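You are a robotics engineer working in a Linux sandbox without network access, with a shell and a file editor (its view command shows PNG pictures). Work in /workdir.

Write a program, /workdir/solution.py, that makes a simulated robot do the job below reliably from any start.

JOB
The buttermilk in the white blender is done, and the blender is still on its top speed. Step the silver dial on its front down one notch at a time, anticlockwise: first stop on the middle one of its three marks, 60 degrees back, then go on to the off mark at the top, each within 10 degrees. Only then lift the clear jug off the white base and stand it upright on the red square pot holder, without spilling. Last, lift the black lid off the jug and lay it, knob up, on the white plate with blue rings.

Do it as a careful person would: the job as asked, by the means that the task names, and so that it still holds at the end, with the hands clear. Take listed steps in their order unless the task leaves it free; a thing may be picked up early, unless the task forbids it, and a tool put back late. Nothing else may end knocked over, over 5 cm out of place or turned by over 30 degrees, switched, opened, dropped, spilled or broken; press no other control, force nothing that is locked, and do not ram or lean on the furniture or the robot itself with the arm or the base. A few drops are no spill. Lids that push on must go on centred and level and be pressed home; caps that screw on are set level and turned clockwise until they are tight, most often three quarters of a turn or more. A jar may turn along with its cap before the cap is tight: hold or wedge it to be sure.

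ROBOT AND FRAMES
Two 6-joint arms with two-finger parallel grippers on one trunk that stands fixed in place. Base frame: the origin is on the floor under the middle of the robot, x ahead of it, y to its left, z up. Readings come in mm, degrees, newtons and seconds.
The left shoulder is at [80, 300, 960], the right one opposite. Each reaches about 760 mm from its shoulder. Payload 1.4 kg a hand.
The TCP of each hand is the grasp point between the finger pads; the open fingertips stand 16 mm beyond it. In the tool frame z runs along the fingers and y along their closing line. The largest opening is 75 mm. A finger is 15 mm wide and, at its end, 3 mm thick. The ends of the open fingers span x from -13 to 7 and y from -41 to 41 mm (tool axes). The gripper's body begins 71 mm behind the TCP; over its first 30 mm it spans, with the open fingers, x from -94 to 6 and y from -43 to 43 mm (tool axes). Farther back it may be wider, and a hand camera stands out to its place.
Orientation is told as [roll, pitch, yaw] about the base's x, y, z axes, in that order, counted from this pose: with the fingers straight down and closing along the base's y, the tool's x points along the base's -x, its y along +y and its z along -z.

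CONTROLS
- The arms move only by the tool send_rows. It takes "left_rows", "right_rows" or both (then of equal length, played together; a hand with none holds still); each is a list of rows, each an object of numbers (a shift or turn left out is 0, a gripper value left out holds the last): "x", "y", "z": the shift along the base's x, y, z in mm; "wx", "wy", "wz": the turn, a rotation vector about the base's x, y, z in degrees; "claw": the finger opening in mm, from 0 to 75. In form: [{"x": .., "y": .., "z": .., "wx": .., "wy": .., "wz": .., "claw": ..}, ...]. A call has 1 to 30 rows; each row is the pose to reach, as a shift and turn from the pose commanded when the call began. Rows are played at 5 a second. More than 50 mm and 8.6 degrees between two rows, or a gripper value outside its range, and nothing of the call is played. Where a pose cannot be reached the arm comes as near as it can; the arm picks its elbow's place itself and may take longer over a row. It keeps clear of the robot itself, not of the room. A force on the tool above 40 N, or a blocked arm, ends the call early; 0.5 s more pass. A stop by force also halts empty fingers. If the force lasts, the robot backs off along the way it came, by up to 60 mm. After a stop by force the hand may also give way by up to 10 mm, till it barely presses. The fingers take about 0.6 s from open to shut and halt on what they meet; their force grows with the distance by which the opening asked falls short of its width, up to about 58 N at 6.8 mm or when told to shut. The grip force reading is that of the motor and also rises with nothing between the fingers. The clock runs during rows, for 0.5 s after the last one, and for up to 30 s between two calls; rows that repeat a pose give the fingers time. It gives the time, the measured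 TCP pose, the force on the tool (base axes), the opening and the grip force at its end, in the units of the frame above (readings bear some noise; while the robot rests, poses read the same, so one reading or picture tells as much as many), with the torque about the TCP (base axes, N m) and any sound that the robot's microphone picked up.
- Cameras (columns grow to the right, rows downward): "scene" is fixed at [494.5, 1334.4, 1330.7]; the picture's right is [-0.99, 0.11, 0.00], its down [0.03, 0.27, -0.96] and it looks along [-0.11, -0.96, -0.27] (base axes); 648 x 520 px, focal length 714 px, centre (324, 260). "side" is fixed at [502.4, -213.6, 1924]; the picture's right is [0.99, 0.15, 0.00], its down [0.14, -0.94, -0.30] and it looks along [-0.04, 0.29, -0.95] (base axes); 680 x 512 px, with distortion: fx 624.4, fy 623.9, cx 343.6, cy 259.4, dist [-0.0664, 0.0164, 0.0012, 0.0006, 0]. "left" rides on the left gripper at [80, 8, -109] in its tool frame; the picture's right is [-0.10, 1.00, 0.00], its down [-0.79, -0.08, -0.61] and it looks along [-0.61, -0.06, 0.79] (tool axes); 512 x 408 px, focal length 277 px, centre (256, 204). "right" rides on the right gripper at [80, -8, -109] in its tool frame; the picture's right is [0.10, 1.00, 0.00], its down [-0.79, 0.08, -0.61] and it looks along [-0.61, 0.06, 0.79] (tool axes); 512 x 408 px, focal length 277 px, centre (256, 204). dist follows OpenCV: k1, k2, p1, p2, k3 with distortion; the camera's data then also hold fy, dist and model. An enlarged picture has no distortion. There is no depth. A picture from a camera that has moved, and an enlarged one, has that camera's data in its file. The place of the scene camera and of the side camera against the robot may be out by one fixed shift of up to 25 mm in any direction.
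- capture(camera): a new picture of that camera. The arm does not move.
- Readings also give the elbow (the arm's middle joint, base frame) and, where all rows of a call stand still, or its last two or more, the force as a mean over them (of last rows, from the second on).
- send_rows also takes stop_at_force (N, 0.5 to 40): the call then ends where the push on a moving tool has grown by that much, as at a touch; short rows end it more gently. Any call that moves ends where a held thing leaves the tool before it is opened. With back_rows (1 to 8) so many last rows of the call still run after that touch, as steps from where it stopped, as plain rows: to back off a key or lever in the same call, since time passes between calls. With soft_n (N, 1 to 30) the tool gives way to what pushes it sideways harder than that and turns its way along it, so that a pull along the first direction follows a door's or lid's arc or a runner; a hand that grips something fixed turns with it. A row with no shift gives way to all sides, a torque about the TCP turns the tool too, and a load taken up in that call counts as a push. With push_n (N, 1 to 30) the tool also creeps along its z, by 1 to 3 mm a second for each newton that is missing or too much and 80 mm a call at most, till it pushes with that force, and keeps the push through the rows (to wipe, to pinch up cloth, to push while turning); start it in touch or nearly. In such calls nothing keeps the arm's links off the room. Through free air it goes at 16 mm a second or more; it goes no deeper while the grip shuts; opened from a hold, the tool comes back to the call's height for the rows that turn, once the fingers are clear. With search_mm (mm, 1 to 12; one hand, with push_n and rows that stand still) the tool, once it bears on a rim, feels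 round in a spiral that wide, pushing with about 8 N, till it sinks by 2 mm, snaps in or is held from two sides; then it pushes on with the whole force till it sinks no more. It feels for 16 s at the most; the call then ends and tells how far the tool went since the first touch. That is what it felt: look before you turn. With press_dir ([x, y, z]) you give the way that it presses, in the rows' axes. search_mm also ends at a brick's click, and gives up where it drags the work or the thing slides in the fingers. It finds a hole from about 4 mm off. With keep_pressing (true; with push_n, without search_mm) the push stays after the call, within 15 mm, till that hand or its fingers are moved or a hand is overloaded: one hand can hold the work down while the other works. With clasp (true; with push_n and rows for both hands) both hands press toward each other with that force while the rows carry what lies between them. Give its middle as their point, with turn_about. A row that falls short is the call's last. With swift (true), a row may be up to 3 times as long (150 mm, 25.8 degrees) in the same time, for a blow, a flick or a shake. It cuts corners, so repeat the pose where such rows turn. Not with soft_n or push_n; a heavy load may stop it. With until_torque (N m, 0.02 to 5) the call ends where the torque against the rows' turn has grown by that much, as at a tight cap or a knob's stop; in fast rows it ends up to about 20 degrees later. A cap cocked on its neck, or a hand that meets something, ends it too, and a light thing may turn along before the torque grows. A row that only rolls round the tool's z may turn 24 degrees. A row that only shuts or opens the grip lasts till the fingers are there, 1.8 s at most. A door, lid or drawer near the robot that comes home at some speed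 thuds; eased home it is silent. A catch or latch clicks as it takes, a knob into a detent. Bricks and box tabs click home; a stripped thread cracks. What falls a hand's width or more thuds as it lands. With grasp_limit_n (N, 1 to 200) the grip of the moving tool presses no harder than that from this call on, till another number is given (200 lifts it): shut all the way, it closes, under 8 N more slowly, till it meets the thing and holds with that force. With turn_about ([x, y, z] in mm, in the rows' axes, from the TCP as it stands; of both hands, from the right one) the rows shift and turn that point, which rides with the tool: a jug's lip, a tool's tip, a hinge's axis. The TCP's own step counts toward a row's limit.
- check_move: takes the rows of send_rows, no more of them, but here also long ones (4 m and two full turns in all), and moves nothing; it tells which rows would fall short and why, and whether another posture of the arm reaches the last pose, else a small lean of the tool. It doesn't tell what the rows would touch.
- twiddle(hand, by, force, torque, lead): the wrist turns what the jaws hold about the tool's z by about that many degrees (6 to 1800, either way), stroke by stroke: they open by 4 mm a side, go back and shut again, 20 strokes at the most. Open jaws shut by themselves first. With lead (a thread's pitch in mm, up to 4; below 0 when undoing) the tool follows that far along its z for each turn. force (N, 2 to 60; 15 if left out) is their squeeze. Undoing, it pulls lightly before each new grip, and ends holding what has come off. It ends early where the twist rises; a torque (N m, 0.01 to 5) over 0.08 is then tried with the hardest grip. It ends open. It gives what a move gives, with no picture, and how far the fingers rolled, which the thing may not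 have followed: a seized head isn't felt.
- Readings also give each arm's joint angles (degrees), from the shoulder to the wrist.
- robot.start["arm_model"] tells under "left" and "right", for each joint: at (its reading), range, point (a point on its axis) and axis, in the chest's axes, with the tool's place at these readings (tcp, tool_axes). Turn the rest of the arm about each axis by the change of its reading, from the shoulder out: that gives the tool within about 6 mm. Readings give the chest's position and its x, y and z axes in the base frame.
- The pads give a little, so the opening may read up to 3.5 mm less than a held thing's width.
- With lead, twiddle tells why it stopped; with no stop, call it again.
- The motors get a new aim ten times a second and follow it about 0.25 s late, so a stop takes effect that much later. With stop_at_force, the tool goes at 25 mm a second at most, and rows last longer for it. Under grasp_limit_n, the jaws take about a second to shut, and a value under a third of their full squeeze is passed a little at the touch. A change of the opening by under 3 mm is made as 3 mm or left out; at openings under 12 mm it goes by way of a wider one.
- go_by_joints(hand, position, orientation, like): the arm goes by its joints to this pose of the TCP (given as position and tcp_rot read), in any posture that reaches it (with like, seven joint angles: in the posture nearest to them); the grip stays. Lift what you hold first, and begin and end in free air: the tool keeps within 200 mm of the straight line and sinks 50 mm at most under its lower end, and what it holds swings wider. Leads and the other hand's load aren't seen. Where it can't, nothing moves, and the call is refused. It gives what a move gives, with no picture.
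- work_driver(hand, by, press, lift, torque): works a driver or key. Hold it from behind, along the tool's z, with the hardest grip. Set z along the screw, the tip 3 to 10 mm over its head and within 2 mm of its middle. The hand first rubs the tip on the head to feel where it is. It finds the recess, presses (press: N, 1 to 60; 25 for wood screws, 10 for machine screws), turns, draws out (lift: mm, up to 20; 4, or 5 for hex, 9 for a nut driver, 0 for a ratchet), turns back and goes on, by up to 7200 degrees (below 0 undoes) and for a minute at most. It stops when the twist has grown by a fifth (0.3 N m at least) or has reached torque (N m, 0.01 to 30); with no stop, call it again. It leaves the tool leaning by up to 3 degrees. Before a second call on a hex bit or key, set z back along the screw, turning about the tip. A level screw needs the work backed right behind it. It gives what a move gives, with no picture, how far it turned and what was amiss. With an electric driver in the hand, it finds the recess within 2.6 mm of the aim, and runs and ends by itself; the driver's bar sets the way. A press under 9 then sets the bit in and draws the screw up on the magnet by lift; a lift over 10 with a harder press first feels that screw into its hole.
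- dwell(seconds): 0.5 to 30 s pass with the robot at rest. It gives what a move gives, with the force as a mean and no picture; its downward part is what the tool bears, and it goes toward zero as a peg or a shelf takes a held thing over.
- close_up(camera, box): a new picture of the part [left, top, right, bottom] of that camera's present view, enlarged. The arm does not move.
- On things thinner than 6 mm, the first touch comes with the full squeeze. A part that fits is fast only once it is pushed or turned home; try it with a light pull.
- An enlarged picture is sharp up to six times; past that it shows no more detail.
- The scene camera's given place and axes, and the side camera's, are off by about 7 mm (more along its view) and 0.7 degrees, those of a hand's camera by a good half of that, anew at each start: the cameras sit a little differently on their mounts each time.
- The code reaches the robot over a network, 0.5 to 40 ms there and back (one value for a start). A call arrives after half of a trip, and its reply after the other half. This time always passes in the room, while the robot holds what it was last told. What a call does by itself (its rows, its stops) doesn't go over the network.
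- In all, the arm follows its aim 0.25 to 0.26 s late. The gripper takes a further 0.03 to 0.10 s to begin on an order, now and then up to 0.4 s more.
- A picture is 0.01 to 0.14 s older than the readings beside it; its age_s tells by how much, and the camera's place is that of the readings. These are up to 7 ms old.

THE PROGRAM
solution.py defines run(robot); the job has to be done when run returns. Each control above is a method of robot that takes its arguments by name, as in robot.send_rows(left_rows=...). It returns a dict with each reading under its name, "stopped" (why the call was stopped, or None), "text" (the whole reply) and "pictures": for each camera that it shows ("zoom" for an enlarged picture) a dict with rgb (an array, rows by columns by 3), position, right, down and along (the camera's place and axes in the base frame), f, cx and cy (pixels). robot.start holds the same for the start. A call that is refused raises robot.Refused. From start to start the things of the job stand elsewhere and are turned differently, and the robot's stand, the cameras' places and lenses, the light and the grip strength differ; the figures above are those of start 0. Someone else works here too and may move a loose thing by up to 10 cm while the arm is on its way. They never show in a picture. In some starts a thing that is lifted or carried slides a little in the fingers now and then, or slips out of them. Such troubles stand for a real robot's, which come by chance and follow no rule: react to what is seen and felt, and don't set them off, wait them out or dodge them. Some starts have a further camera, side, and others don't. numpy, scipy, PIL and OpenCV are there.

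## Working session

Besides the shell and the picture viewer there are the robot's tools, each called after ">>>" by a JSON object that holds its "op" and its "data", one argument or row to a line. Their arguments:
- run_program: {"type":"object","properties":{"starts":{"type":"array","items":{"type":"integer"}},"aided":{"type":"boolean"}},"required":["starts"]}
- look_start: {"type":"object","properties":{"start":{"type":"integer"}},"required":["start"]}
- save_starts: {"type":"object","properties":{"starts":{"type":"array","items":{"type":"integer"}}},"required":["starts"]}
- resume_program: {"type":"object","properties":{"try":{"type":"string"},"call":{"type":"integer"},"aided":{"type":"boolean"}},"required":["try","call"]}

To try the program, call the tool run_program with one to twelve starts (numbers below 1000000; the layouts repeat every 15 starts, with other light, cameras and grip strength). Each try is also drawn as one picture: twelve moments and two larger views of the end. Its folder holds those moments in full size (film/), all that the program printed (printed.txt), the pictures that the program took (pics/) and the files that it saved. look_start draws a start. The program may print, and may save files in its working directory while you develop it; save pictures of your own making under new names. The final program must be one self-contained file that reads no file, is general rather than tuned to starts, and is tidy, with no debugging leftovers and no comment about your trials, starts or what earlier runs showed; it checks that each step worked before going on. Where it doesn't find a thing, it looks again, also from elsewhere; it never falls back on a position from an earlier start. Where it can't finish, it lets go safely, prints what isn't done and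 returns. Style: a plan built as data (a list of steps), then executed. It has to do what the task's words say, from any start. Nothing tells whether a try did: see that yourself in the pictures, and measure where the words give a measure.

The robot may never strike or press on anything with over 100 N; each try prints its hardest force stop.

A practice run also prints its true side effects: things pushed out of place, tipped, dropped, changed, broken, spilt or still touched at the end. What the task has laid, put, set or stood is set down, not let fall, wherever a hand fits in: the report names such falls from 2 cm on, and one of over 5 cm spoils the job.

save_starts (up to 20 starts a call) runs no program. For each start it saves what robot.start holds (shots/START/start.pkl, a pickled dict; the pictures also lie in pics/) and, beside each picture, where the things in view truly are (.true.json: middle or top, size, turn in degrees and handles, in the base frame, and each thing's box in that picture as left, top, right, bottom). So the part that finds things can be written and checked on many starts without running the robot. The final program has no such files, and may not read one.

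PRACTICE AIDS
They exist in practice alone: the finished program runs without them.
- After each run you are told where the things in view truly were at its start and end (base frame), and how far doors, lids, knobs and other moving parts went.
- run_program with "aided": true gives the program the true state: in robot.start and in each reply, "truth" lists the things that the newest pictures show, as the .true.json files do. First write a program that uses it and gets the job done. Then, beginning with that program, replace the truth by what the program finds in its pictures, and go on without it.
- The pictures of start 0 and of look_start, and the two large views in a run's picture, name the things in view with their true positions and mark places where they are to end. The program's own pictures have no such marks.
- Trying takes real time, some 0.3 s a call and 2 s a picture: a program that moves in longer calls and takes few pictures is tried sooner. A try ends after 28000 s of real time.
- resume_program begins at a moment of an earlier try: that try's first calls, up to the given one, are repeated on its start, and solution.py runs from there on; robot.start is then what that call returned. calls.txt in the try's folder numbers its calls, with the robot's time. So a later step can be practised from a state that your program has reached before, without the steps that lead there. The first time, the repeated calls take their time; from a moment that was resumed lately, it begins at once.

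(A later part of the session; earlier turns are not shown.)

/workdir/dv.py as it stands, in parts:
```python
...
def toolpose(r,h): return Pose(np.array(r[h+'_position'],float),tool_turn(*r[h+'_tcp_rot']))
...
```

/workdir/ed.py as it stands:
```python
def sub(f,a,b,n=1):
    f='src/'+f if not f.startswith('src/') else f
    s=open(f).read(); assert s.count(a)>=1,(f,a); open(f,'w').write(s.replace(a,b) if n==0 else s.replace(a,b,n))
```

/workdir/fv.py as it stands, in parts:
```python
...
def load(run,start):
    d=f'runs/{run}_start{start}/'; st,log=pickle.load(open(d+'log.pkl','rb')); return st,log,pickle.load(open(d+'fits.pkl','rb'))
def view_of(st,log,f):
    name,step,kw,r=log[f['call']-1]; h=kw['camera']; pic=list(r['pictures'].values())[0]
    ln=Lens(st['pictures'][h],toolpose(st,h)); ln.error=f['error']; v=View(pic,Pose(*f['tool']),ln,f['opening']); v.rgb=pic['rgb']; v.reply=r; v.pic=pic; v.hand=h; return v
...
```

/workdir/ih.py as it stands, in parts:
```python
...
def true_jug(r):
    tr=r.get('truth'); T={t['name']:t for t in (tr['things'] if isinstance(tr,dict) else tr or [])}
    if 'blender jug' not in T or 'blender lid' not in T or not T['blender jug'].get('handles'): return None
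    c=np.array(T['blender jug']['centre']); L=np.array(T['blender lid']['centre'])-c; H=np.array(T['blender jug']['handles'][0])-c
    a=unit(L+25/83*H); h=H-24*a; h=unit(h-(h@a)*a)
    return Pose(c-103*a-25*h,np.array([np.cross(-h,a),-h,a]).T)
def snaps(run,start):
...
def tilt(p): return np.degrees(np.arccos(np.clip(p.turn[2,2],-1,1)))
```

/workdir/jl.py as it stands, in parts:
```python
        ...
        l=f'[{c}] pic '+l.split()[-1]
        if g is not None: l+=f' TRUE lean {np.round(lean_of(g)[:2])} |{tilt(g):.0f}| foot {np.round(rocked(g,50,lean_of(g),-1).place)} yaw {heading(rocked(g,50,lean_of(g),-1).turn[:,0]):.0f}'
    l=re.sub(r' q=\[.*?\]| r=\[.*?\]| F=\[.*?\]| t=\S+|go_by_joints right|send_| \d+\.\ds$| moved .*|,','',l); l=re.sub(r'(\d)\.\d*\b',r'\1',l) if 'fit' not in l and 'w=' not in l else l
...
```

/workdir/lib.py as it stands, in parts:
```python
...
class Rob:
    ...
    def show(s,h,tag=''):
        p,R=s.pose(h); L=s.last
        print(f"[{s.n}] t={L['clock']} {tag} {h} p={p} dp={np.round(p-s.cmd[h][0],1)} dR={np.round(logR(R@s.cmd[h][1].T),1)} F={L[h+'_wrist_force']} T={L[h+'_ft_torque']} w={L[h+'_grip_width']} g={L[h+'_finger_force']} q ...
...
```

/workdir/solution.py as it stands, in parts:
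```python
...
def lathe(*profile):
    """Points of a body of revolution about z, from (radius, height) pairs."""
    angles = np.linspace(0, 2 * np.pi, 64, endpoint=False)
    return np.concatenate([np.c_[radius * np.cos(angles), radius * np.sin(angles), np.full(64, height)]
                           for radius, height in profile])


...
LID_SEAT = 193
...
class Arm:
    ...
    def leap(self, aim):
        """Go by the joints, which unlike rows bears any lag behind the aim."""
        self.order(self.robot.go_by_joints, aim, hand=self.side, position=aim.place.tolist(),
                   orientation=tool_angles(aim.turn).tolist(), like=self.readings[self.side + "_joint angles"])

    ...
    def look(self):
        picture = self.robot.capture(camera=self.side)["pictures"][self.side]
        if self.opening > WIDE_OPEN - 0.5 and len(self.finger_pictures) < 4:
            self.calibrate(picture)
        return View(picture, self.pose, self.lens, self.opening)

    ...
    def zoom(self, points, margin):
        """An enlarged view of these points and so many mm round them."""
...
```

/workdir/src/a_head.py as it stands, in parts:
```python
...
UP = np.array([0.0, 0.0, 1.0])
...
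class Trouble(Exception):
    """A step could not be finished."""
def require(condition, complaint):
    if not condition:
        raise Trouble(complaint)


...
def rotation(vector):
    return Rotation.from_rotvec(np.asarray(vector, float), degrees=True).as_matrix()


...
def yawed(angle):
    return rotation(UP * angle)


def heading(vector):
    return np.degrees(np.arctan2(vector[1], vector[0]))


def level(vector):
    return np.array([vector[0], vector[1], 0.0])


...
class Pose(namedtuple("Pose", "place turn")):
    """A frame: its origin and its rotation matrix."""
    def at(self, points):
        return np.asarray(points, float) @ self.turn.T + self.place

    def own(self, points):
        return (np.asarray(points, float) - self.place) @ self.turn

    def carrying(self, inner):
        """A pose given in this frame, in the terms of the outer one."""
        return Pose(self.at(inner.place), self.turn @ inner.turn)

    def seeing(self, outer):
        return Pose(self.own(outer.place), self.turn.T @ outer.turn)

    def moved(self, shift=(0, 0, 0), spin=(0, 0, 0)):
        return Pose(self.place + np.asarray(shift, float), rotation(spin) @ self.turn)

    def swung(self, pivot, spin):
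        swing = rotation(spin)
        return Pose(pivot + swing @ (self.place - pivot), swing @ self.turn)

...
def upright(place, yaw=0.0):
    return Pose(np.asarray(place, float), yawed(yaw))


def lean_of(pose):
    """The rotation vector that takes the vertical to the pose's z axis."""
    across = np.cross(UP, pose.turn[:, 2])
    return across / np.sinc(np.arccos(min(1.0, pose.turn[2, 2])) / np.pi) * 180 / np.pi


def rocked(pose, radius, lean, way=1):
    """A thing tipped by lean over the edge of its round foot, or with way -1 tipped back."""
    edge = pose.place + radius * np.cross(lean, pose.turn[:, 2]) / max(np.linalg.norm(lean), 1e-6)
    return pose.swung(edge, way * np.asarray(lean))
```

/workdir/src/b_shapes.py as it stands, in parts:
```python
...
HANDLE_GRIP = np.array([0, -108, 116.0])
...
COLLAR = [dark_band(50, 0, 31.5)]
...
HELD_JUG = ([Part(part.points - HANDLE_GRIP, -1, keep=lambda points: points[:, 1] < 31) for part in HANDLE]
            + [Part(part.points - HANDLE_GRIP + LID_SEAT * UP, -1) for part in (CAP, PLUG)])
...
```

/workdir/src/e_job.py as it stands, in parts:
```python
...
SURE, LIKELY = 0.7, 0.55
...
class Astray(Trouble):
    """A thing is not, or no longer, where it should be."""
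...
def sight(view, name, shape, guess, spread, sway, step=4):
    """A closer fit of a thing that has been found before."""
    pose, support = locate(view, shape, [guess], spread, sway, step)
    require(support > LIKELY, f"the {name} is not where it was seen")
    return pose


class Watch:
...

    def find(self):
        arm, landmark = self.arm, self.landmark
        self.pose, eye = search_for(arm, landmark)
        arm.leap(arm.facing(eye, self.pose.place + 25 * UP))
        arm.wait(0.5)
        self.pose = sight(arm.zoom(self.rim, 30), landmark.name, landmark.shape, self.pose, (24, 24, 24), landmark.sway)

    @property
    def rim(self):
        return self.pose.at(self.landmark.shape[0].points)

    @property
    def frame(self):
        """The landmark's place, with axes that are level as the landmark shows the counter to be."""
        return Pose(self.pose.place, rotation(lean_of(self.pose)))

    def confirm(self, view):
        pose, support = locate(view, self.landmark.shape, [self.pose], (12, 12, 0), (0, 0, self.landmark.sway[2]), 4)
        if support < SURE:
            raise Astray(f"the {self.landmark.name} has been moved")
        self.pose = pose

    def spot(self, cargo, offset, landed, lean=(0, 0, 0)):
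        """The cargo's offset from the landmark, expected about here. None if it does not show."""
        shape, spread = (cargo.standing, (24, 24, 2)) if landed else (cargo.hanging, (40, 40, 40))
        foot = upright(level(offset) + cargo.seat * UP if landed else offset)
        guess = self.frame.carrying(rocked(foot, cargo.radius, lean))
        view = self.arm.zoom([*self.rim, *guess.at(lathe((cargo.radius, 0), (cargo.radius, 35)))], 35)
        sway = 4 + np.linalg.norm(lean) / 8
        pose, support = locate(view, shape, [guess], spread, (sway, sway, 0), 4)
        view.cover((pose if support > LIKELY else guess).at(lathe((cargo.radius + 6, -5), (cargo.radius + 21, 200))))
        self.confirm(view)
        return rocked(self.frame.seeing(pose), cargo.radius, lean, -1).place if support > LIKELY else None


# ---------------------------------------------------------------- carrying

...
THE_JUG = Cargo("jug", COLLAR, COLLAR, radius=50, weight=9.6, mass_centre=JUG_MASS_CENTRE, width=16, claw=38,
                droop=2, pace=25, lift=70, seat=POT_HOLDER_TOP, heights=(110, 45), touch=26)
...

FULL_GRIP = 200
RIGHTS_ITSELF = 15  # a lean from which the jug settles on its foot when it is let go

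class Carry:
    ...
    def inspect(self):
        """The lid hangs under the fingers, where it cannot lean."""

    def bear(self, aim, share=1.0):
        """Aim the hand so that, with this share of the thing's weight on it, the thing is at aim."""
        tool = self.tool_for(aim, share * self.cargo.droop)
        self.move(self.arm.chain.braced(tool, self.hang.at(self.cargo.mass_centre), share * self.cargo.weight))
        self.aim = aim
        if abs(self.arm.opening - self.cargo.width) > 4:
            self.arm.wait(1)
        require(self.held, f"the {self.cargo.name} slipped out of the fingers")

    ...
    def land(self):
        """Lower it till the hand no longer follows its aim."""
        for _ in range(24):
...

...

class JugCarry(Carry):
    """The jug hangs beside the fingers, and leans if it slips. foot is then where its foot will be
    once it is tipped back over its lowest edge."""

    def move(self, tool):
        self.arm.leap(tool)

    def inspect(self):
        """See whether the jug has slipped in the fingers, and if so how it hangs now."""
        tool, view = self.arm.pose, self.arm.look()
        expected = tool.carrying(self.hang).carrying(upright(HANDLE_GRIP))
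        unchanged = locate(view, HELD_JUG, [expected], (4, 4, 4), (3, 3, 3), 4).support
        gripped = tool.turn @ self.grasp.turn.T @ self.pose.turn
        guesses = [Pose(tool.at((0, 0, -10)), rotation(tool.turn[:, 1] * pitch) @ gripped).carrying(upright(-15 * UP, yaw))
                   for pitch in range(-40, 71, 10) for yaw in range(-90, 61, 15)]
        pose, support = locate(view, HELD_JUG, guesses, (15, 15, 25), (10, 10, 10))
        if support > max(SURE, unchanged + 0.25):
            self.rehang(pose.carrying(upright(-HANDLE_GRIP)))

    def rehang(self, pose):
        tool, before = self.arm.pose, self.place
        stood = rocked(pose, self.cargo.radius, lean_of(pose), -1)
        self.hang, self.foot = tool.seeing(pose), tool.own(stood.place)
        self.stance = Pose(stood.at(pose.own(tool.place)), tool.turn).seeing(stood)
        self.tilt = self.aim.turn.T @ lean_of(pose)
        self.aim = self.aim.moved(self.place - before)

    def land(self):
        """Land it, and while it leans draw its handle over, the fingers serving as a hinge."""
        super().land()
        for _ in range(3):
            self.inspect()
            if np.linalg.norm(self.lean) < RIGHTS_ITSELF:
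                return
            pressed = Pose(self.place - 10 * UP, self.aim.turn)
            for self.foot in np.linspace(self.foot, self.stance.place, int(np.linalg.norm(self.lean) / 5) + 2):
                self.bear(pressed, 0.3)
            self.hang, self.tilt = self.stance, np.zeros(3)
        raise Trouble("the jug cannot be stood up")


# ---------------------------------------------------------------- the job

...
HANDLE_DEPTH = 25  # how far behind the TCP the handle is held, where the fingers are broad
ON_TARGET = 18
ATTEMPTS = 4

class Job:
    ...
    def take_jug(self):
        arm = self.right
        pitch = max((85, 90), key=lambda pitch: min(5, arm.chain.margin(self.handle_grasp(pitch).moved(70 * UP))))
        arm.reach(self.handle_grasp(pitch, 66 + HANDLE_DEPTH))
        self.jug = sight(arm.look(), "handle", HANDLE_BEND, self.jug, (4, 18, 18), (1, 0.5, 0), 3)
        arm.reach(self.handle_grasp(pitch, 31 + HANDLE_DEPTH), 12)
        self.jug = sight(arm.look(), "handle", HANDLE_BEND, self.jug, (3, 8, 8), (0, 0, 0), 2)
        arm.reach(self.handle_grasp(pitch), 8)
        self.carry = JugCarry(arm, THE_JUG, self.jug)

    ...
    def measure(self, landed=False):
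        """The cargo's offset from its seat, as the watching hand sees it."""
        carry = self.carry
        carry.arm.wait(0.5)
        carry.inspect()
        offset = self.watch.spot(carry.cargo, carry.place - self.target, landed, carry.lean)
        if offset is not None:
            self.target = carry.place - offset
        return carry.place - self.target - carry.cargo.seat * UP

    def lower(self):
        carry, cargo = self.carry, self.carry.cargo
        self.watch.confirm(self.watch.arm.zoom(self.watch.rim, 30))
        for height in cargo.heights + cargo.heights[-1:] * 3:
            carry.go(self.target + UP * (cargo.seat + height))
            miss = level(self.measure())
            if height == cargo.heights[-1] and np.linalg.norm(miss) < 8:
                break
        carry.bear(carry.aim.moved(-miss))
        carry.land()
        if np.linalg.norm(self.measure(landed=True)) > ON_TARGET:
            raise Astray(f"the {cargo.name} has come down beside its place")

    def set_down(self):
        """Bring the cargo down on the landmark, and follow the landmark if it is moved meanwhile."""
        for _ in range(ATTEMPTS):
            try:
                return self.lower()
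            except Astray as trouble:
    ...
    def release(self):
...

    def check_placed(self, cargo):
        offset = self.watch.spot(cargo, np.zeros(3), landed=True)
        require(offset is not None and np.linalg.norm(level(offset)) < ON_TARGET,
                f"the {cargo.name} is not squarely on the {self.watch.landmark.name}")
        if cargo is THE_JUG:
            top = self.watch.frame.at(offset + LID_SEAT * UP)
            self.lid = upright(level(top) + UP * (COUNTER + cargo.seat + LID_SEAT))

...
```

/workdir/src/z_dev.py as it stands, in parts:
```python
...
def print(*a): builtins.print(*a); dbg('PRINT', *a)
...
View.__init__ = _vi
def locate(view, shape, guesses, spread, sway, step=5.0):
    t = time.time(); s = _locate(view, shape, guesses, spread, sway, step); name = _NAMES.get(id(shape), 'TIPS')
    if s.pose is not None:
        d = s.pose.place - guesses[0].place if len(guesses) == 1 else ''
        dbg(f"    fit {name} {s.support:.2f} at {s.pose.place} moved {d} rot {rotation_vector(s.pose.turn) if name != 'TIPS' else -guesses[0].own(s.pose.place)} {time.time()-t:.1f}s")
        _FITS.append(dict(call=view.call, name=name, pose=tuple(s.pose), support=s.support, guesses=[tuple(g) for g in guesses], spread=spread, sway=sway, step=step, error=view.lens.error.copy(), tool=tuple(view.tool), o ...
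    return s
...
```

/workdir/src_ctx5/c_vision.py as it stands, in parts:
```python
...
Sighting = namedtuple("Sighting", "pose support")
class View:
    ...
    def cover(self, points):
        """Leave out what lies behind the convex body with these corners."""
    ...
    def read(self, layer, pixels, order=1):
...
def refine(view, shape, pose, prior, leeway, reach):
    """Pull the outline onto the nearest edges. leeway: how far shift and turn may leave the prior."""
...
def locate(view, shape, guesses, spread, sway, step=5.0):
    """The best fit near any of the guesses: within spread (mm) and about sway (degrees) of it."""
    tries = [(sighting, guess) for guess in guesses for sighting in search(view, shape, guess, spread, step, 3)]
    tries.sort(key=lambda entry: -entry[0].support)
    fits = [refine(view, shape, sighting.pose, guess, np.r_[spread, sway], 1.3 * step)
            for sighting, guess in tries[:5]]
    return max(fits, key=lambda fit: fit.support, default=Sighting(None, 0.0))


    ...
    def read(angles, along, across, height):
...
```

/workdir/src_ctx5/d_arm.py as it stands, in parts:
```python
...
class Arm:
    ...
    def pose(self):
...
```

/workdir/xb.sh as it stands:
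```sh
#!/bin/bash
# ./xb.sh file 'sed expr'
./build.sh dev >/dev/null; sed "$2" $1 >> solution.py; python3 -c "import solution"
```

View /workdir/v/a.png

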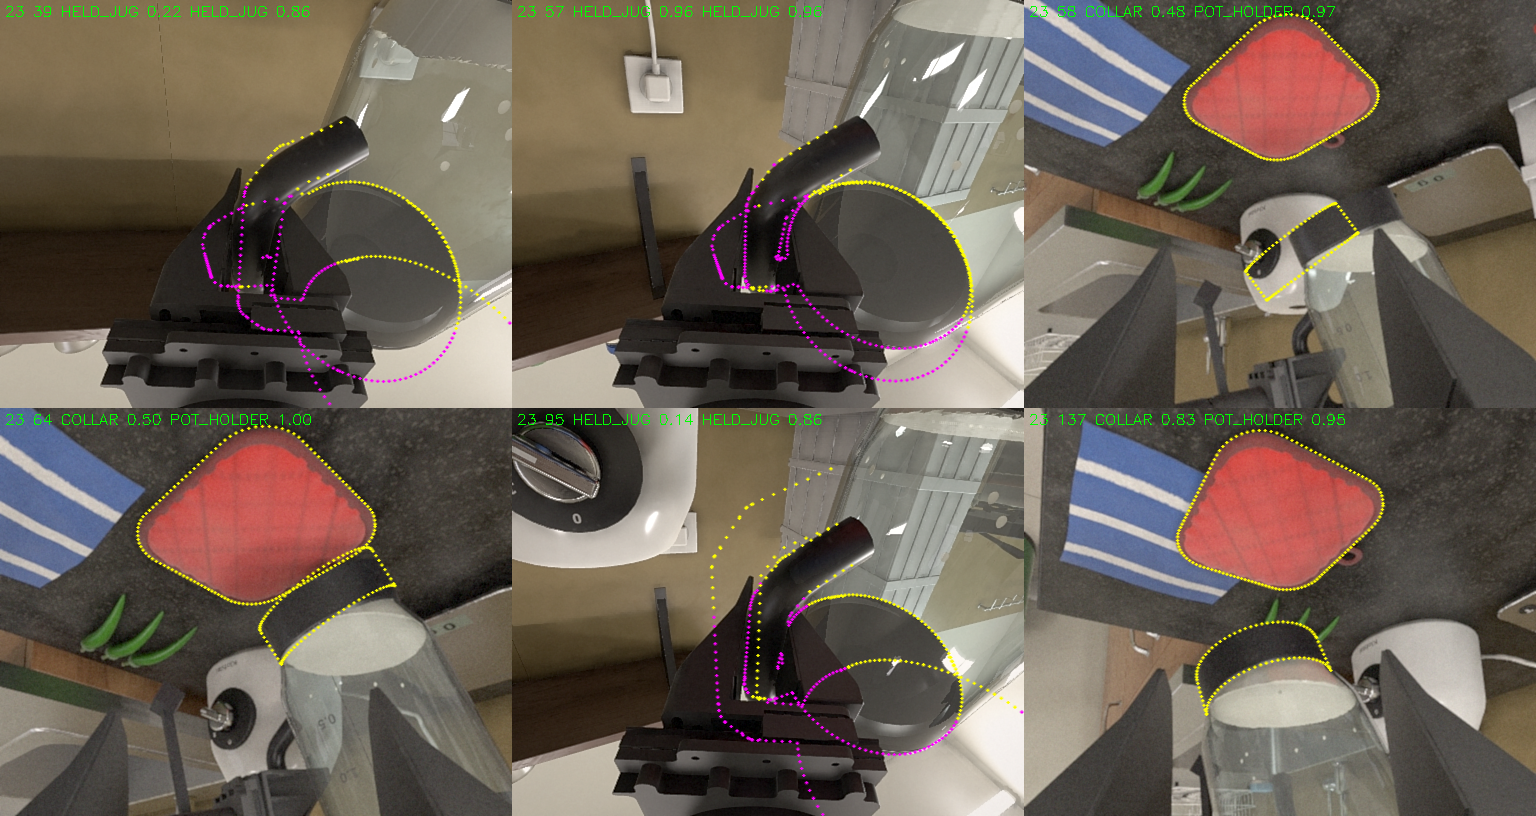

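```bash
cd /workdir; cat > t5.py <<'P'
from ih import *
import time,sys
for run,s in (('030',23),('025',41),('025',43),('027',23),('030',41),('025',39),('025',44)):
    try: st,log,fits=load(run,s)
    except Exception as e: print(run,s,e); continue
    for f in fits:
        if f['name']=='HELD_JUG' and len(f['guesses'])>1:
            t=true_jug(log[f['call']-1][3]); p=Pose(*f['pose']); tool=Pose(*f['tool'])
            if t is not None and tilt(t)>8: print('   inhand',f['call'],f"{f['support']:.2f}",np.round(lean_of(p)[:2]),'true',np.round(lean_of(t)[:2]),np.round(p.own(tool.place)))
        if f['name']!='COLLAR': continue
        v=view_of(st,log,f); t=true_jug(v.reply)
        if t is None: continue
        g=Pose(*f['guesses'][0]); t0=time.time()
        grip=g.place+g.turn@yawed(heading(rocked(t,50,lean_of(t),-1).turn[:,0]))@HANDLE_GRIP
        last=dict(st)
        for n,_,kw,r in log[:f['call']]: last.update(r)
        tool=toolpose(last,'right')
        out=[]
        for a in (-20,-10,0,10,20,30,45):
            q=locate(v,COLLAR,[g.swung(tool.place,tool.turn[:,1]*a)],(40,40,40),(8,8,0),4)
            out.append((round(q.support,2),np.round(lean_of(q.pose)[:2]).astype(int).tolist()) if q.pose is not None else None)
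        print(run,s,f['call'],'true',np.round(lean_of(t)[:2]),'guess',np.round(lean_of(g)[:2]),f"was {f['support']:.2f}",' '.join(f'{o[0]:.2f}{o[1]}' for o in out if o),f'{time.time()-t0:.0f}s')
P
python3 t5.py 2>&1 | cut -c1-230
```

```text
   inhand 39 0.86 [-0. 40.] true [-1. 23.] [31. 16. 17.]
   inhand 41 0.87 [-1. 26.] true [-3. 25.] [16.  4.  4.]
   inhand 57 0.96 [-11.  23.] true [-12.  22.] [20.  9.  5.]
030 23 58 true [-12.  22.] guess [-14.  37.] was 0.48 0.77[-9, 19] 0.68[-9, 26] 0.48[-15, 32] 0.39[-13, 51] 0.42[-16, 60] 0.54[-29, 67] 0.52[-31, 83] 2s
   inhand 63 0.96 [-11.  22.] true [-11.  21.] [20. 10.  5.]
030 23 64 true [-11.  21.] guess [-14.  37.] was 0.50 0.71[-9, 18] 0.60[-11, 18] 0.50[-12, 29] 0.47[-17, 46] 0.39[-43, 47] 0.53[-13, 74] 0.65[-42, 63] 2s
   inhand 67 0.96 [-11.  22.] true [-11.  21.] [20. 10.  5.]
030 23 68 true [-11.  22.] guess [-14.  37.] was 0.53 0.74[-9, 19] 0.62[-11, 17] 0.52[-12, 27] 0.44[-17, 46] 0.44[-30, 42] 0.48[-18, 74] 0.57[-36, 64] 2s
   inhand 71 0.96 [-11.  23.] true [-11.  22.] [20. 10.  5.]
030 23 72 true [-11.  22.] guess [-14.  37.] was 0.43 0.75[-9, 19] 0.77[-9, 19] 0.43[-11, 34] 0.49[-20, 44] 0.41[-31, 44] 0.47[-17, 72] 0.62[-41, 65] 2s
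   inhand 75 0.93 [-11.  23.] true [-11.  22.] [20. 10.  6.]
030 23 76 true [-11.  22.] guess [-14.  37.] was 0.49 0.76[-9, 19] 0.64[-11, 18] 0.49[-7, 35] 0.48[-21, 43] 0.43[-31, 43] 0.49[-30, 54] 0.60[-43, 64] 2s
   inhand 84 0.95 [-9. 21.] true [-9. 20.] [20. 10.  6.]
   inhand 95 0.86 [-8. 18.] true [-8. 16.] [17.  8.  5.]
   inhand 101 0.93 [-3. 13.] true [-3. 12.] [16.  8.  4.]
   inhand 103 0.90 [-3. 13.] true [-3. 12.] [17.  9.  4.]
030 23 104 true [-3. 12.] guess [-3. 13.] was 0.71 0.56[7, 7] 0.79[0, 10] 0.84[2, 15] 0.77[1, 17] 0.58[-7, 22] 0.51[-18, 33] 0.52[-18, 55] 2s
   inhand 116 0.95 [-6. 18.] true [-7. 16.] [16.  8.  4.]
   inhand 124 0.95 [-6. 18.] true [-7. 17.] [16.  8.  4.]
   inhand 136 0.84 [-17.  18.] true [-17.  11.] [9. 0. 4.]
030 23 137 true [-17.  11.] guess [-11.  10.] was 0.83 0.64[0, -4] 0.84[-14, 9] 0.83[-15, 9] 0.83[-15, 9] 0.83[-15, 9] 0.45[-32, 28] 0.46[-48, 38] 2s
   inhand 142 0.84 [-17.  12.] true [-17.  12.] [15.  8. -0.]
030 23 143 true [-17.  12.] guess [-11.  10.] was 0.84 0.62[-10, 5] 0.78[-15, 9] 0.84[-14, 11] 0.84[-14, 11] 0.63[-17, 16] 0.44[-28, 26] 0.35[-44, 25] 2s
   inhand 146 0.83 [-19.  19.] true [-17.  12.] [ 6. -1.  2.]
030 23 147 true [-17.  12.] guess [-11.  10.] was 0.91 0.57[2, 1] 0.91[-14, 11] 0.91[-14, 11] 0.90[-14, 11] 0.64[-17, 18] 0.52[-25, 29] 0.38[-43, 43] 2s
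   inhand 159 0.77 [-11.   7.] true [-15.   9.] [  6. -11.  -5.]
   inhand 161 0.78 [-10.   6.] true [-15.   9.] [12. -6. -1.]
030 23 162 true [-15.   9.] guess [-11.  10.] was 0.92 0.92[-11, 8] 0.92[-12, 8] 0.92[-12, 8] 0.92[-13, 8] 0.66[-19, 27] 0.58[-26, 28] 0.51[-50, 26] 2s
030 23 167 true [-2.  0.] guess [-2. -0.] was 0.92 0.91[-3, -1] 0.91[-3, -2] 0.91[-3, -1] 0.91[-3, -1] 0.73[-8, 7] 0.45[-26, 17] 0.33[-44, 38] 2s
025 41 97 true [-13.  26.] guess [-2.  1.] was 0.46 0.39[0, -10] 0.46[0, 0] 0.46[-2, 1] 0.56[-5, 22] 0.55[-4, 25] 0.52[-23, 22] 0.45[-19, 41] 2s
025 41 102 true [-11.  25.] guess [-2.  1.] was 0.48 0.40[-3, -17] 0.43[-4, -4] 0.48[-2, 2] 0.61[-10, 16] 0.71[-11, 26] 0.74[-13, 25] 0.42[-25, 36] 2s
025 41 107 true [-11.  24.] guess [-2.  1.] was 0.59 0.40[2, -23] 0.47[-3, -6] 0.50[-2, 7] 0.63[-5, 19] 0.71[-10, 26] 0.74[-10, 26] 0.44[-29, 41] 2s
025 41 129 true [-17.  25.] guess [-2.  1.] was 0.47 0.44[1, -10] 0.40[1, -3] 0.48[-7, 1] 0.51[-17, 5] 0.77[-17, 24] 0.68[-18, 26] 0.41[-37, 14] 2s
025 41 135 true [-16.  25.] guess [-2.  1.] was 0.37 0.43[12, -8] 0.42[10, -3] 0.37[-1, 1] 0.64[-15, 21] 0.72[-16, 24] 0.72[-17, 24] 0.38[-41, 37] 2s
025 41 148 true [-14.  22.] guess [-2.  1.] was 0.69 0.33[8, -22] 0.46[3, 2] 0.63[-7, 10] 0.76[-13, 18] 0.83[-12, 24] 0.76[-14, 23] 0.49[-25, 43] 2s
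025 41 153 true [-2. -1.] guess [-2.  1.] was 0.89 0.49[4, -9] 0.87[-3, -2] 0.87[-3, -2] 0.88[-3, -1] 0.60[-10, 11] 0.53[-21, 17] 0.44[-26, 41] 2s
025 41 198 true [-3.  2.] guess [-2.  1.] was 0.58 0.50[-7, -6] 0.62[-3, -1] 0.57[-3, 1] 0.60[-3, 1] 0.42[-9, 15] 0.34[-14, 20] 0.49[-23, 46] 2s
025 41 203 true [-1.  1.] guess [-2.  1.] was 0.74 0.53[-1, -15] 0.71[2, 1] 0.74[2, 1] 0.76[0, 2] 0.52[-13, 12] 0.52[-16, 22] 0.56[-5, 46] 2s
025 41 206 true [-1.  1.] guess [-2.  1.] was 0.78 0.54[3, -5] 0.77[2, 0] 0.81[2, 1] 0.76[0, 3] 0.56[-14, 15] 0.61[-17, 18] 0.39[-21, 45] 2s
025 41 219 true [ 1. -2.] guess [-2.  1.] was 0.93 0.96[1, -2] 0.93[3, 0] 0.93[3, 0] 0.93[3, 0] 0.91[2, 0] 0.61[-18, 12] 0.46[-19, 35] 2s
025 41 225 true [-3. -1.] guess [-2.  1.] was 0.89 0.90[-4, -3] 0.89[-3, -2] 0.90[-3, -2] 0.90[-3, -2] 0.89[-3, -2] 0.63[-11, 12] 0.58[-14, 38] 2s
025 43 105 true [-27.  48.] guess [1. 0.] was 0.34 0.30[14, -20] 0.37[18, 0] 0.38[4, -4] 0.36[-20, 3] 0.36[-14, 19] 0.42[-28, 22] 0.51[-37, 36] 2s
025 43 111 true [-28.  50.] guess [1. 0.] was 0.35 0.44[10, -18] 0.32[13, -9] 0.36[-2, -4] 0.37[-13, 4] 0.38[-13, 12] 0.39[-18, 24] 0.40[-18, 43] 2s
025 43 114 true [-28.  50.] guess [1. 0.] was 0.36 0.38[7, -18] 0.34[-2, -13] 0.37[-3, -11] 0.34[-13, 4] 0.36[-12, 17] 0.38[-18, 27] 0.41[-17, 46] 2s
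025 43 117 true [-29.  50.] guess [1. 0.] was 0.36 0.38[8, -18] 0.35[-2, -15] 0.36[-3, -10] 0.37[-13, 4] 0.33[-12, 17] 0.40[-18, 28] 0.43[-14, 50] 2s
025 43 120 true [-29.  50.] guess [1. 0.] was 0.34 0.43[10, -13] 0.36[-2, -15] 0.38[-2, -12] 0.39[-13, 4] 0.34[-15, 20] 0.40[-17, 27] 0.41[-14, 50] 2s
025 43 124 true [-30.  51.] guess [1. 0.] was 0.14 0.38[4, -17] 0.35[10, -13] 0.46[2, -4] 0.38[-10, 8] 0.40[-14, 12] 0.50[-19, 26] 0.36[-25, 38] 1s
025 43 150 true [-32.  53.] guess [1. 0.] was 0.42 0.42[22, -24] 0.37[11, -12] 0.44[-1, -1] 0.41[-12, 1] 0.41[-20, 1] 0.37[-22, 17] 0.45[-31, 39] 2s
025 43 155 true [-32.  54.] guess [1. 0.] was 0.32 0.33[9, -19] 0.29[11, -5] 0.32[0, -7] 0.36[-12, -4] 0.41[-20, 7] 0.34[-25, 23] 0.44[-29, 40] 2s
025 43 159 true [-32.  54.] guess [1. 0.] was 0.32 0.37[16, -9] 0.30[2, -8] 0.30[4, -2] 0.35[-6, 11] 0.35[-14, 4] 0.35[-26, 18] 0.43[-39, 38] 2s
025 43 162 true [-32.  54.] guess [1. 0.] was 0.31 0.54[10, -36] 0.31[11, -15] 0.34[6, -2] 0.35[-12, -3] 0.35[-18, 5] 0.37[-21, 27] 0.45[-40, 37] 2s
025 43 165 true [-32.  54.] guess [1. 0.] was 0.35 0.37[15, -8] 0.43[10, -4] 0.31[7, -1] 0.36[-14, -5] 0.36[-12, 22] 0.36[-22, 27] 0.45[-40, 37] 2s
025 43 169 true [-31.  51.] guess [1. 0.] was 0.13 0.39[12, -19] 0.35[3, -15] 0.47[-5, -2] 0.47[-8, 0] 0.39[-20, 16] 0.40[-18, 25] 0.46[-30, 40] 1s
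025 43 195 true [-35.  57.] guess [1. 0.] was 0.44 0.46[26, -15] 0.47[7, -1] 0.50[2, 1] 0.42[-3, 8] 0.38[-18, 4] 0.34[-19, 20] 0.51[-39, 35] 1s
025 43 200 true [-35.  57.] guess [1. 0.] was 0.38 0.52[1, -35] 0.41[20, -14] 0.38[3, 0] 0.35[-12, -6] 0.44[-15, 15] 0.46[-19, 22] 0.50[-31, 39] 2s
025 43 203 true [-35.  57.] guess [1. 0.] was 0.36 0.47[1, -35] 0.40[19, -16] 0.36[6, 0] 0.29[-5, 7] 0.42[-14, 15] 0.40[-25, 20] 0.54[-31, 41] 2s
025 43 207 true [-34.  57.] guess [1. 0.] was 0.35 0.51[2, -34] 0.40[14, -16] 0.35[4, 0] 0.31[-14, 2] 0.46[-15, 15] 0.37[-25, 23] 0.48[-30, 39] 2s
025 43 210 true [-34.  57.] guess [1. 0.] was 0.35 0.47[1, -35] 0.39[19, -16] 0.36[3, -1] 0.33[-12, -2] 0.45[-14, 15] 0.39[-18, 25] 0.49[-30, 38] 2s
025 43 214 true [-33.  55.] guess [1. 0.] was 0.16 0.35[14, -16] 0.41[23, -11] 0.50[-5, -6] 0.50[-12, 2] 0.50[-15, 14] 0.50[-27, 21] 0.51[-28, 36] 1s
025 43 240 true [-33.  55.] guess [1. 0.] was 0.42 0.39[21, -19] 0.53[6, -5] 0.41[3, -1] 0.46[-17, -5] 0.49[-18, -3] 0.43[-18, 9] 0.47[-31, 37] 1s
025 43 245 true [-34.  55.] guess [1. 0.] was 0.47 0.39[16, -21] 0.30[7, -12] 0.46[3, -3] 0.36[-14, -1] 0.37[-14, 9] 0.40[-14, 32] 0.41[-36, 36] 2s
025 43 248 true [-34.  55.] guess [1. 0.] was 0.31 0.40[16, -20] 0.30[4, -10] 0.29[4, -4] 0.35[-13, -1] 0.33[-17, 10] 0.38[-13, 34] 0.41[-19, 40] 2s
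025 43 251 true [-34.  55.] guess [1. 0.] was 0.32 0.40[16, -20] 0.29[7, -12] 0.29[1, -8] 0.33[-15, -1] 0.45[-9, 17] 0.39[-14, 32] 0.41[-19, 40] 2s
025 43 255 true [-34.  55.] guess [1. 0.] was 0.28 0.41[15, -20] 0.30[7, -13] 0.30[-5, -7] 0.39[-11, 3] 0.34[-16, 11] 0.40[-14, 32] 0.44[-30, 40] 2s
025 43 259 true [-32.  54.] guess [1. 0.] was 0.16 0.39[14, -13] 0.38[7, -3] 0.49[-5, -6] 0.49[-8, 2] 0.47[-13, 21] 0.77[-35, 27] 0.57[-25, 36] 1s
   inhand 78 0.90 [-2. 40.] true [-2. 27.] [ 8.  2. -4.]
030 41 192 true [-1. -0.] guess [-2.  1.] was 0.79 0.47[-2, -9] 0.85[0, 0] 0.79[-1, 0] 0.79[-1, 1] 0.40[-9, 6] 0.46[-10, 26] 0.45[-19, 38] 2s
030 41 198 true [-1.  0.] guess [-2.  1.] was 0.79 0.57[4, -4] 0.76[2, 1] 0.78[2, 1] 0.78[1, 1] 0.53[-14, 16] 0.46[-17, 22] 0.55[-26, 43] 2s
030 41 202 true [-1.  0.] guess [-2.  1.] was 0.76 0.76[4, 0] 0.76[2, 1] 0.76[2, 1] 0.75[0, 2] 0.56[-17, 14] 0.57[-17, 16] 0.54[-23, 45] 2s
030 41 216 true [ 0. -1.] guess [-2.  1.] was 0.92 0.91[2, 0] 0.92[2, 0] 0.91[2, 0] 0.91[2, 0] 0.84[-3, -1] 0.56[-21, 13] 0.41[-23, 37] 2s
030 41 221 true [-3. -1.] guess [-2.  1.] was 0.89 0.86[-4, -4] 0.89[-3, -2] 0.89[-3, -2] 0.88[-3, -2] 0.68[-11, 2] 0.55[-14, 27] 0.51[-26, 27] 2s
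025 39 93 true [0. 6.] guess [0. 4.] was 0.67 0.43[-2, -3] 0.66[-1, 7] 0.66[-1, 7] 0.65[-3, 15] 0.64[-4, 15] 0.47[-11, 24] 0.53[-14, 35] 2s
025 39 99 true [0. 7.] guess [0. 4.] was 0.70 0.44[3, 0] 0.70[1, 8] 0.71[1, 8] 0.71[1, 8] 0.54[2, 25] 0.36[-4, 35] 0.43[-4, 49] 2s
025 39 112 true [3. 5.] guess [0. 4.] was 0.93 0.90[4, 5] 0.90[2, 4] 0.89[4, 7] 0.87[2, 4] 0.71[-2, 5] 0.54[-7, 29] 0.55[-6, 48] 2s
025 39 117 true [-0.  1.] guess [0. 4.] was 0.90 0.95[1, 1] 0.90[3, 5] 0.90[3, 5] 0.90[3, 5] 0.65[-4, 11] 0.54[-11, 25] 0.53[1, 49] 2s
025 44 92 true [-0.  1.] guess [-1.  4.] was 0.83 0.47[6, -1] 0.83[0, 5] 0.83[0, 5] 0.83[0, 5] 0.40[-9, 18] 0.46[-14, 31] 0.42[-25, 33] 2s
025 44 97 true [-0.  1.] guess [-1.  4.] was 0.86 0.61[5, 4] 0.86[0, 5] 0.86[0, 6] 0.87[0, 6] 0.61[-13, 9] 0.44[-20, 17] 0.49[-24, 47] 2s
025 44 111 true [ 1. -1.] guess [-1.  4.] was 0.94 0.94[3, 4] 0.94[3, 4] 0.94[3, 4] 0.94[3, 4] 0.94[2, 4] 0.54[-13, 26] 0.46[-16, 44] 2s
025 44 116 true [-1. -1.] guess [-1.  4.] was 0.92 0.89[-1, 1] 0.91[-2, 1] 0.92[-2, 1] 0.92[-2, 1] 0.92[-3, 1] 0.52[-17, 26] 0.60[-15, 48] 2s
```

```bash
cd /workdir; cat > t6.py <<'P'
from ih import *
import time,sys
cases=[('030',23,(39,41,57,84,95,101,116,136,142,146,159)),('027',23,None),('025',41,None),('025',43,None),('028',23,None),('028',43,None)]
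for run,s,calls in cases:
    n=0;prev=None
    for v in snaps(run,s):
        if v.true is None or tilt(v.true)<8 or (calls and v.call not in calls): continue
        if not calls and prev is not None and abs(tilt(v.true)-prev)<4: continue
        prev=tilt(v.true); n+=1
        if not calls and n>4: break
        tool=v.tool; gripped=tool.turn@v.hang.turn
        G=[Pose(tool.at((0,0,-10)),rotation(tool.turn[:,1]*p)@gripped).carrying(upright(-15*UP,y)) for p in range(-40,71,10) for y in range(-90,61,15)]
        f=locate(v,HELD_JUG,G,(15,15,25),(10,10,10)); out=[f]
        for k in range(3):
            out.append(refine(v,HELD_JUG,out[-1].pose,out[-1].pose,np.r_[40,40,40,30,30,30],4))
        print(run,s,v.call,'true',np.round(lean_of(v.true)[:2]),' | '.join(f'{o.support:.2f}{np.round(lean_of(o.pose)[:2])}' for o in out),np.round(out[-1].pose.own(tool.place)))
P
python3 t6.py 2>&1 | cut -c1-230
```

```text
030 23 39 true [-1. 23.] 0.84[-0. 24.] | 0.88[ 0. 24.] | 0.88[ 0. 24.] | 0.88[ 0. 24.] [15.  3.  4.]
030 23 41 true [-3. 25.] 0.85[-2. 25.] | 0.91[-2. 25.] | 0.91[-1. 26.] | 0.91[-1. 26.] [21.  8.  7.]
030 23 57 true [-12.  22.] 0.96[-11.  23.] | 0.97[-11.  23.] | 0.97[-11.  23.] | 0.97[-11.  23.] [19.  9.  5.]
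030 23 84 true [-9. 20.] 0.98[-17.  45.] | 0.90[-17.  40.] | 0.90[-17.  40.] | 0.90[-17.  40.] [36. 22. 24.]
030 23 95 true [-8. 16.] 0.86[-8. 18.] | 0.88[-8. 18.] | 0.89[-8. 18.] | 0.89[-8. 18.] [17.  9.  5.]
030 23 101 true [-3. 12.] 0.93[-3. 13.] | 0.94[-3. 13.] | 0.94[-3. 13.] | 0.94[-3. 13.] [17.  8.  4.]
030 23 116 true [-7. 16.] 0.95[-6. 18.] | 0.96[-6. 17.] | 0.96[-6. 17.] | 0.96[-6. 17.] [16.  8.  4.]
030 23 136 true [-17.  11.] 0.85[-17.  12.] | 0.93[-17.  12.] | 0.93[-17.  12.] | 0.93[-17.  12.] [15.  9.  0.]
030 23 142 true [-17.  12.] 0.77[-13.  13.] | 0.82[-12.  13.] | 0.79[-12.  13.] | 0.78[-12.  13.] [ 11. -11.   5.]
030 23 146 true [-17.  12.] 0.87[-18.  11.] | 0.89[-18.  11.] | 0.90[-18.  11.] | 0.89[-18.  11.] [14.  9. -2.]
030 23 159 true [-15.   9.] 0.79[-8. -1.] | 0.85[-8. -3.] | 0.85[-8. -3.] | 0.85[-8. -3.] [36. 23. 10.]
027 23 78 true [-2. 27.] 0.93[-2. 27.] | 0.95[-1. 27.] | 0.88[-0. 28.] | 0.88[-0. 28.] [ 3.  2. 14.]
025 41 81 true [-5. 29.] 0.93[-9. 33.] | 0.94[-9. 33.] | 0.94[-9. 33.] | 0.94[-9. 33.] [ 0. -1. -8.]
025 43 88 true [-4. 37.] 0.85[-6. 25.] | 0.86[-5. 24.] | 0.85[-5. 24.] | 0.85[-5. 24.] [11. -9. 30.]
025 43 97 true [-28.  49.] 0.94[-28.  45.] | 0.96[-28.  45.] | 0.96[-28.  45.] | 0.96[-28.  45.] [ 2.  6. 17.]
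025 43 128 true [-32.  56.] 0.73[-32.  52.] | 0.80[-32.  52.] | 0.80[-32.  52.] | 0.80[-32.  52.] [ 2.  5. 21.]
025 43 266 true [-36.  59.] 0.76[-35.  56.] | 0.79[-34.  56.] | 0.79[-34.  56.] | 0.79[-34.  56.] [ 1.  5. 22.]
028 23 55 true [-82.  80.] 0.31[ 4. 41.] | 0.37[ 4. 41.] | 0.37[ 2. 40.] | 0.35[ 4. 41.] [ 13. -22.  27.]
028 43 52 true [-5. 69.] 0.93[-4. 66.] | 0.95[-4. 66.] | 0.96[-4. 66.] | 0.96[-4. 66.] [ -5. -15.  18.]
028 43 55 true [-4. 57.] 0.74[-1. 60.] | 0.78[ 2. 60.] | 0.92[-4. 53.] | 0.92[-4. 52.] [ -3. -16.  19.]
028 43 57 true [-97.  54.] 0.30[ -0. -51.] | 0.24[ -3. -51.] | 0.23[-13. -62.] | 0.25[-15. -66.] [ 37. -37.  30.]
```

```bash
cd /workdir; cp -r src src_ctx6; python3 - <<'P'
from ed import sub
s=open('src/e_job.py').read()
a=s.index('    def spot(self, cargo'); b=s.index('# ---------------------------------------------------------------- carrying')
s=s[:a]+'''    def spot(self, cargo, guesses, landed):
        """The cargo's pose against the landmark, near one of the guesses. None if it does not show."""
        def seated(guess):
            return Pose(level(guess.place) + UP * (cargo.seat + cargo.radius * np.hypot(*guess.turn[:2, 2])), guess.turn)
        shape, spread = (cargo.standing, (24, 24, 2)) if landed else (cargo.hanging, (40, 40, 40))
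        guesses = [self.frame.carrying(seated(guess) if landed else guess) for guess in guesses]
        view = self.arm.zoom([*self.rim, *guesses[0].at(lathe((cargo.radius, 0), (cargo.radius, 35)))], 35)
        sway = 3 + len(guesses)
        pose, support = surest(locate(view, shape, [guess], spread, (sway, sway, 0), 4) for guess in guesses)
        body = lathe((cargo.radius + 6, -5), (cargo.radius + 21, 200))
        view.cover((pose if support > LIKELY else guesses[0]).at(body))
        self.confirm(view)
        return self.frame.seeing(pose) if support > LIKELY else None


'''+s[b:]
a=s.index('class JugCarry'); b=s.index('# ---------------------------------------------------------------- the job')
s=s[:a]+'''class JugCarry(Carry):
    """The jug hangs beside the fingers, and leans if it slips. foot is then where its foot will be
    once it is tipped back over its lowest edge."""

    def __init__(self, arm, pose):
        super().__init__(arm, THE_JUG, pose)
        self.looks = self.hang.carrying(upright(HANDLE_GRIP))

    def move(self, tool):
        self.arm.leap(tool)

    def inspect(self):
        """See whether the jug has slipped in the fingers, and if so roughly how it hangs now."""
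        tool, view = self.arm.pose, self.arm.look()
        unchanged = locate(view, HELD_JUG, [tool.carrying(self.looks)], (4, 4, 4), (3, 3, 3), 4).support
        if unchanged > SURE:
            return
        gripped = Pose(tool.at((0, 0, -10)), tool.turn @ self.grasp.turn.T @ self.pose.turn)
        guesses = [gripped.moved(spin=tool.turn[:, 1] * pitch).carrying(upright(-15 * UP, yaw))
                   for pitch in range(-40, 71, 10) for yaw in range(-90, 61, 15)]
        pose, support = locate(view, HELD_JUG, guesses, (15, 15, 25), (10, 10, 10))
        if support > max(SURE, unchanged + 0.25):
            self.looks = tool.seeing(pose)
            self.rehang(pose.carrying(upright(-HANDLE_GRIP)))

    def rehang(self, pose):
        tool, before = self.arm.pose, self.place
        stood = stood_up(pose, self.cargo.radius)
        self.hang, self.foot = tool.seeing(pose), tool.own(stood.place)
        self.stance = Pose(stood.at(pose.own(tool.place)), tool.turn).seeing(stood)
        self.tilt = self.aim.turn.T @ lean_of(pose)
        self.aim = self.aim.moved(self.place - before)

    def hinged(self, spin):
        return self.arm.pose.carrying(self.hang).swung(self.arm.pose.place, spin)

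    def relean(self, lean):
        self.rehang(self.hinged(-lean_of(self.hinged(np.zeros(3)))).swung(self.arm.pose.place, lean))

    def postures(self):
        if not self.tilt.any():
            return super().postures()
        return [self.hinged(self.arm.pose.turn[:, 1] * pitch) for pitch in (0, -10, 10, -20, 20)]

    def seen_as(self, pose):
        if not self.tilt.any():
            return super().seen_as(pose)
        self.relean(lean_of(pose))
        return stood_up(pose, self.cargo.radius).place

    def tip_back(self):
        """With its edge on the ground, draw its handle over, the loosened fingers serving as a hinge."""
        angle = np.linalg.norm(self.lean)
        pressed = Pose(self.place - 10 * UP, self.aim.turn)
        self.bear(pressed, 0.3)
        self.arm.grip(HINGE_GRIP, self.cargo.width, "handle")
        for lean in np.linspace(self.lean, self.lean * 5 / angle, int(angle / 5) + 1)[1:]:
            self.relean(lean)
            self.bear(pressed, 0.3)
        self.arm.grip(FULL_GRIP, self.cargo.width, "handle")


'''+s[b:]
open('src/e_job.py','w').write(s)
sub('e_job.py','FULL_GRIP = 200\n','FULL_GRIP, HINGE_GRIP = 200, 10\n')
sub('e_job.py','''        """The lid hangs under the fingers, where it cannot lean."""
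''','''        """The lid hangs under the fingers, where it cannot lean."""

    def postures(self):
        """The poses that the thing may have."""
        return [upright(self.place)]

    def seen_as(self, pose):
        """Take in the other hand's sight of it. Gives its place in the terms of that sight."""
        return pose.place
''')
sub('e_job.py','''    @property
    def held(self):''','''    @property
    def leaning(self):
        return np.linalg.norm(self.tilt) > RIGHTS_ITSELF

    @property
    def held(self):''')
sub('e_job.py','JugCarry(arm, THE_JUG, self.jug)','JugCarry(arm, self.jug)')
sub('e_job.py','''        offset = self.watch.spot(carry.cargo, carry.place - self.target, landed, carry.lean)
        if offset is not None:
            self.target = carry.place - offset
''','''        pose = self.watch.spot(carry.cargo, [pose.moved(-self.target) for pose in carry.postures()], landed)
        if pose is not None:
            offset = carry.seen_as(pose)
            self.target = carry.place - offset
''')
sub('e_job.py','''        carry.land()
        if np.linalg.norm(self.measure(landed=True)) > ON_TARGET:
            raise Astray(f"the {cargo.name} has come down beside its place")
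''','''        carry.land()
        for _ in range(ATTEMPTS):
            if np.linalg.norm(self.measure(landed=True)) > ON_TARGET:
                raise Astray(f"the {cargo.name} has come down beside its place")
            if not carry.leaning:
                return
            carry.tip_back()
        raise Trouble(f"the {cargo.name} cannot be stood up")
''')
sub('e_job.py','''        offset = self.watch.spot(cargo, np.zeros(3), landed=True)
        require(offset is not None and np.linalg.norm(level(offset)) < ON_TARGET,
                f"the {cargo.name} is not squarely on the {self.watch.landmark.name}")
        if cargo is THE_JUG:
            top = self.watch.frame.at(offset + LID_SEAT * UP)
''','''        pose = self.watch.spot(cargo, [upright((0, 0, 0))], landed=True)
        require(pose is not None and np.linalg.norm(level(pose.place)) < WELL_ON,
                f"the {cargo.name} is not squarely on the {self.watch.landmark.name}")
        if cargo is THE_JUG:
            top = self.watch.frame.at(pose.place + LID_SEAT * UP)
''')
sub('e_job.py','ON_TARGET = 18\n','ON_TARGET, WELL_ON = 18, 25  # how far from the middle a thing may be, in the hand and let go\n')
sub('e_job.py','''        carry.land()
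        self.release()''','''        carry.land()
        if carry.leaning:
            carry.tip_back()
        self.release()''')
sub('a_head.py','''def rocked(pose, radius, lean, way=1):
    """A thing tipped by lean over the edge of its round foot, or with way -1 tipped back."""
    edge = pose.place + radius * np.cross(lean, pose.turn[:, 2]) / max(np.linalg.norm(lean), 1e-6)
    return pose.swung(edge, way * np.asarray(lean))''','''def stood_up(pose, radius):
    """A leaning thing, tipped back over the lowest edge of its round foot."""
    lean = lean_of(pose)
    edge = pose.place + radius * np.cross(lean, pose.turn[:, 2]) / max(np.linalg.norm(lean), 1e-6)
    return pose.swung(edge, -lean)''')
sub('c_vision.py','''    fits = [refine(view, shape, sighting.pose, guess, np.r_[spread, sway], 1.3 * step)
            for sighting, guess in tries[:5]]
    return max(fits, key=lambda fit: fit.support, default=Sighting(None, 0.0))''','''    return surest(refine(view, shape, sighting.pose, guess, np.r_[spread, sway], 1.3 * step)
                  for sighting, guess in tries[:5])''')
sub('c_vision.py','''def locate(view''','''def surest(sightings):
    return max(sightings, key=lambda sighting: sighting.support, default=Sighting(None, 0.0))


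def locate(view''')
P
sed -i 's/rocked(g,50,lean_of(g),-1)/stood_up(g,50)/g' jl.py
cat >> src/z_dev.py <<'P'
def replay(path, n):
    """Feed the first n logged replies, then go live (for resume_program)."""
    global run
    inner = run
    def run(robot):
        st, log = pickle.load(open(path + '/log.pkl', 'rb')); k = [0]
        class R:
            start = st; Refused = robot.Refused
            def __getattr__(s, name):
                def call(**kw):
                    if k[0] < n:
                        e = log[k[0]]; k[0] += 1; assert e[0] == name, (k[0], e[0], name); return e[3]
                    return getattr(robot, name)(**kw)
                return call
        inner(R())
P
./xb.sh x3.py 's/CYCLES_/4/'; echo "replay('/workdir/runs/030_start23', 39)" >> solution.py; sed -n 30,44p runs/030_start23/calls.txt | cut -c1-200
```

```text
30 34.3 s send_rows
31 35.0 s send_rows
32 36.1 s send_rows
33 36.9 s go_by_joints
34 37.7 s go_by_joints
35 38.5 s go_by_joints
36 39.2 s go_by_joints
37 40.0 s go_by_joints
38 41.6 s dwell
39 41.6 s capture
40 44.6 s go_by_joints
41 44.6 s capture
42 47.8 s go_by_joints
43 48.5 s go_by_joints
44 49.3 s go_by_joints
```

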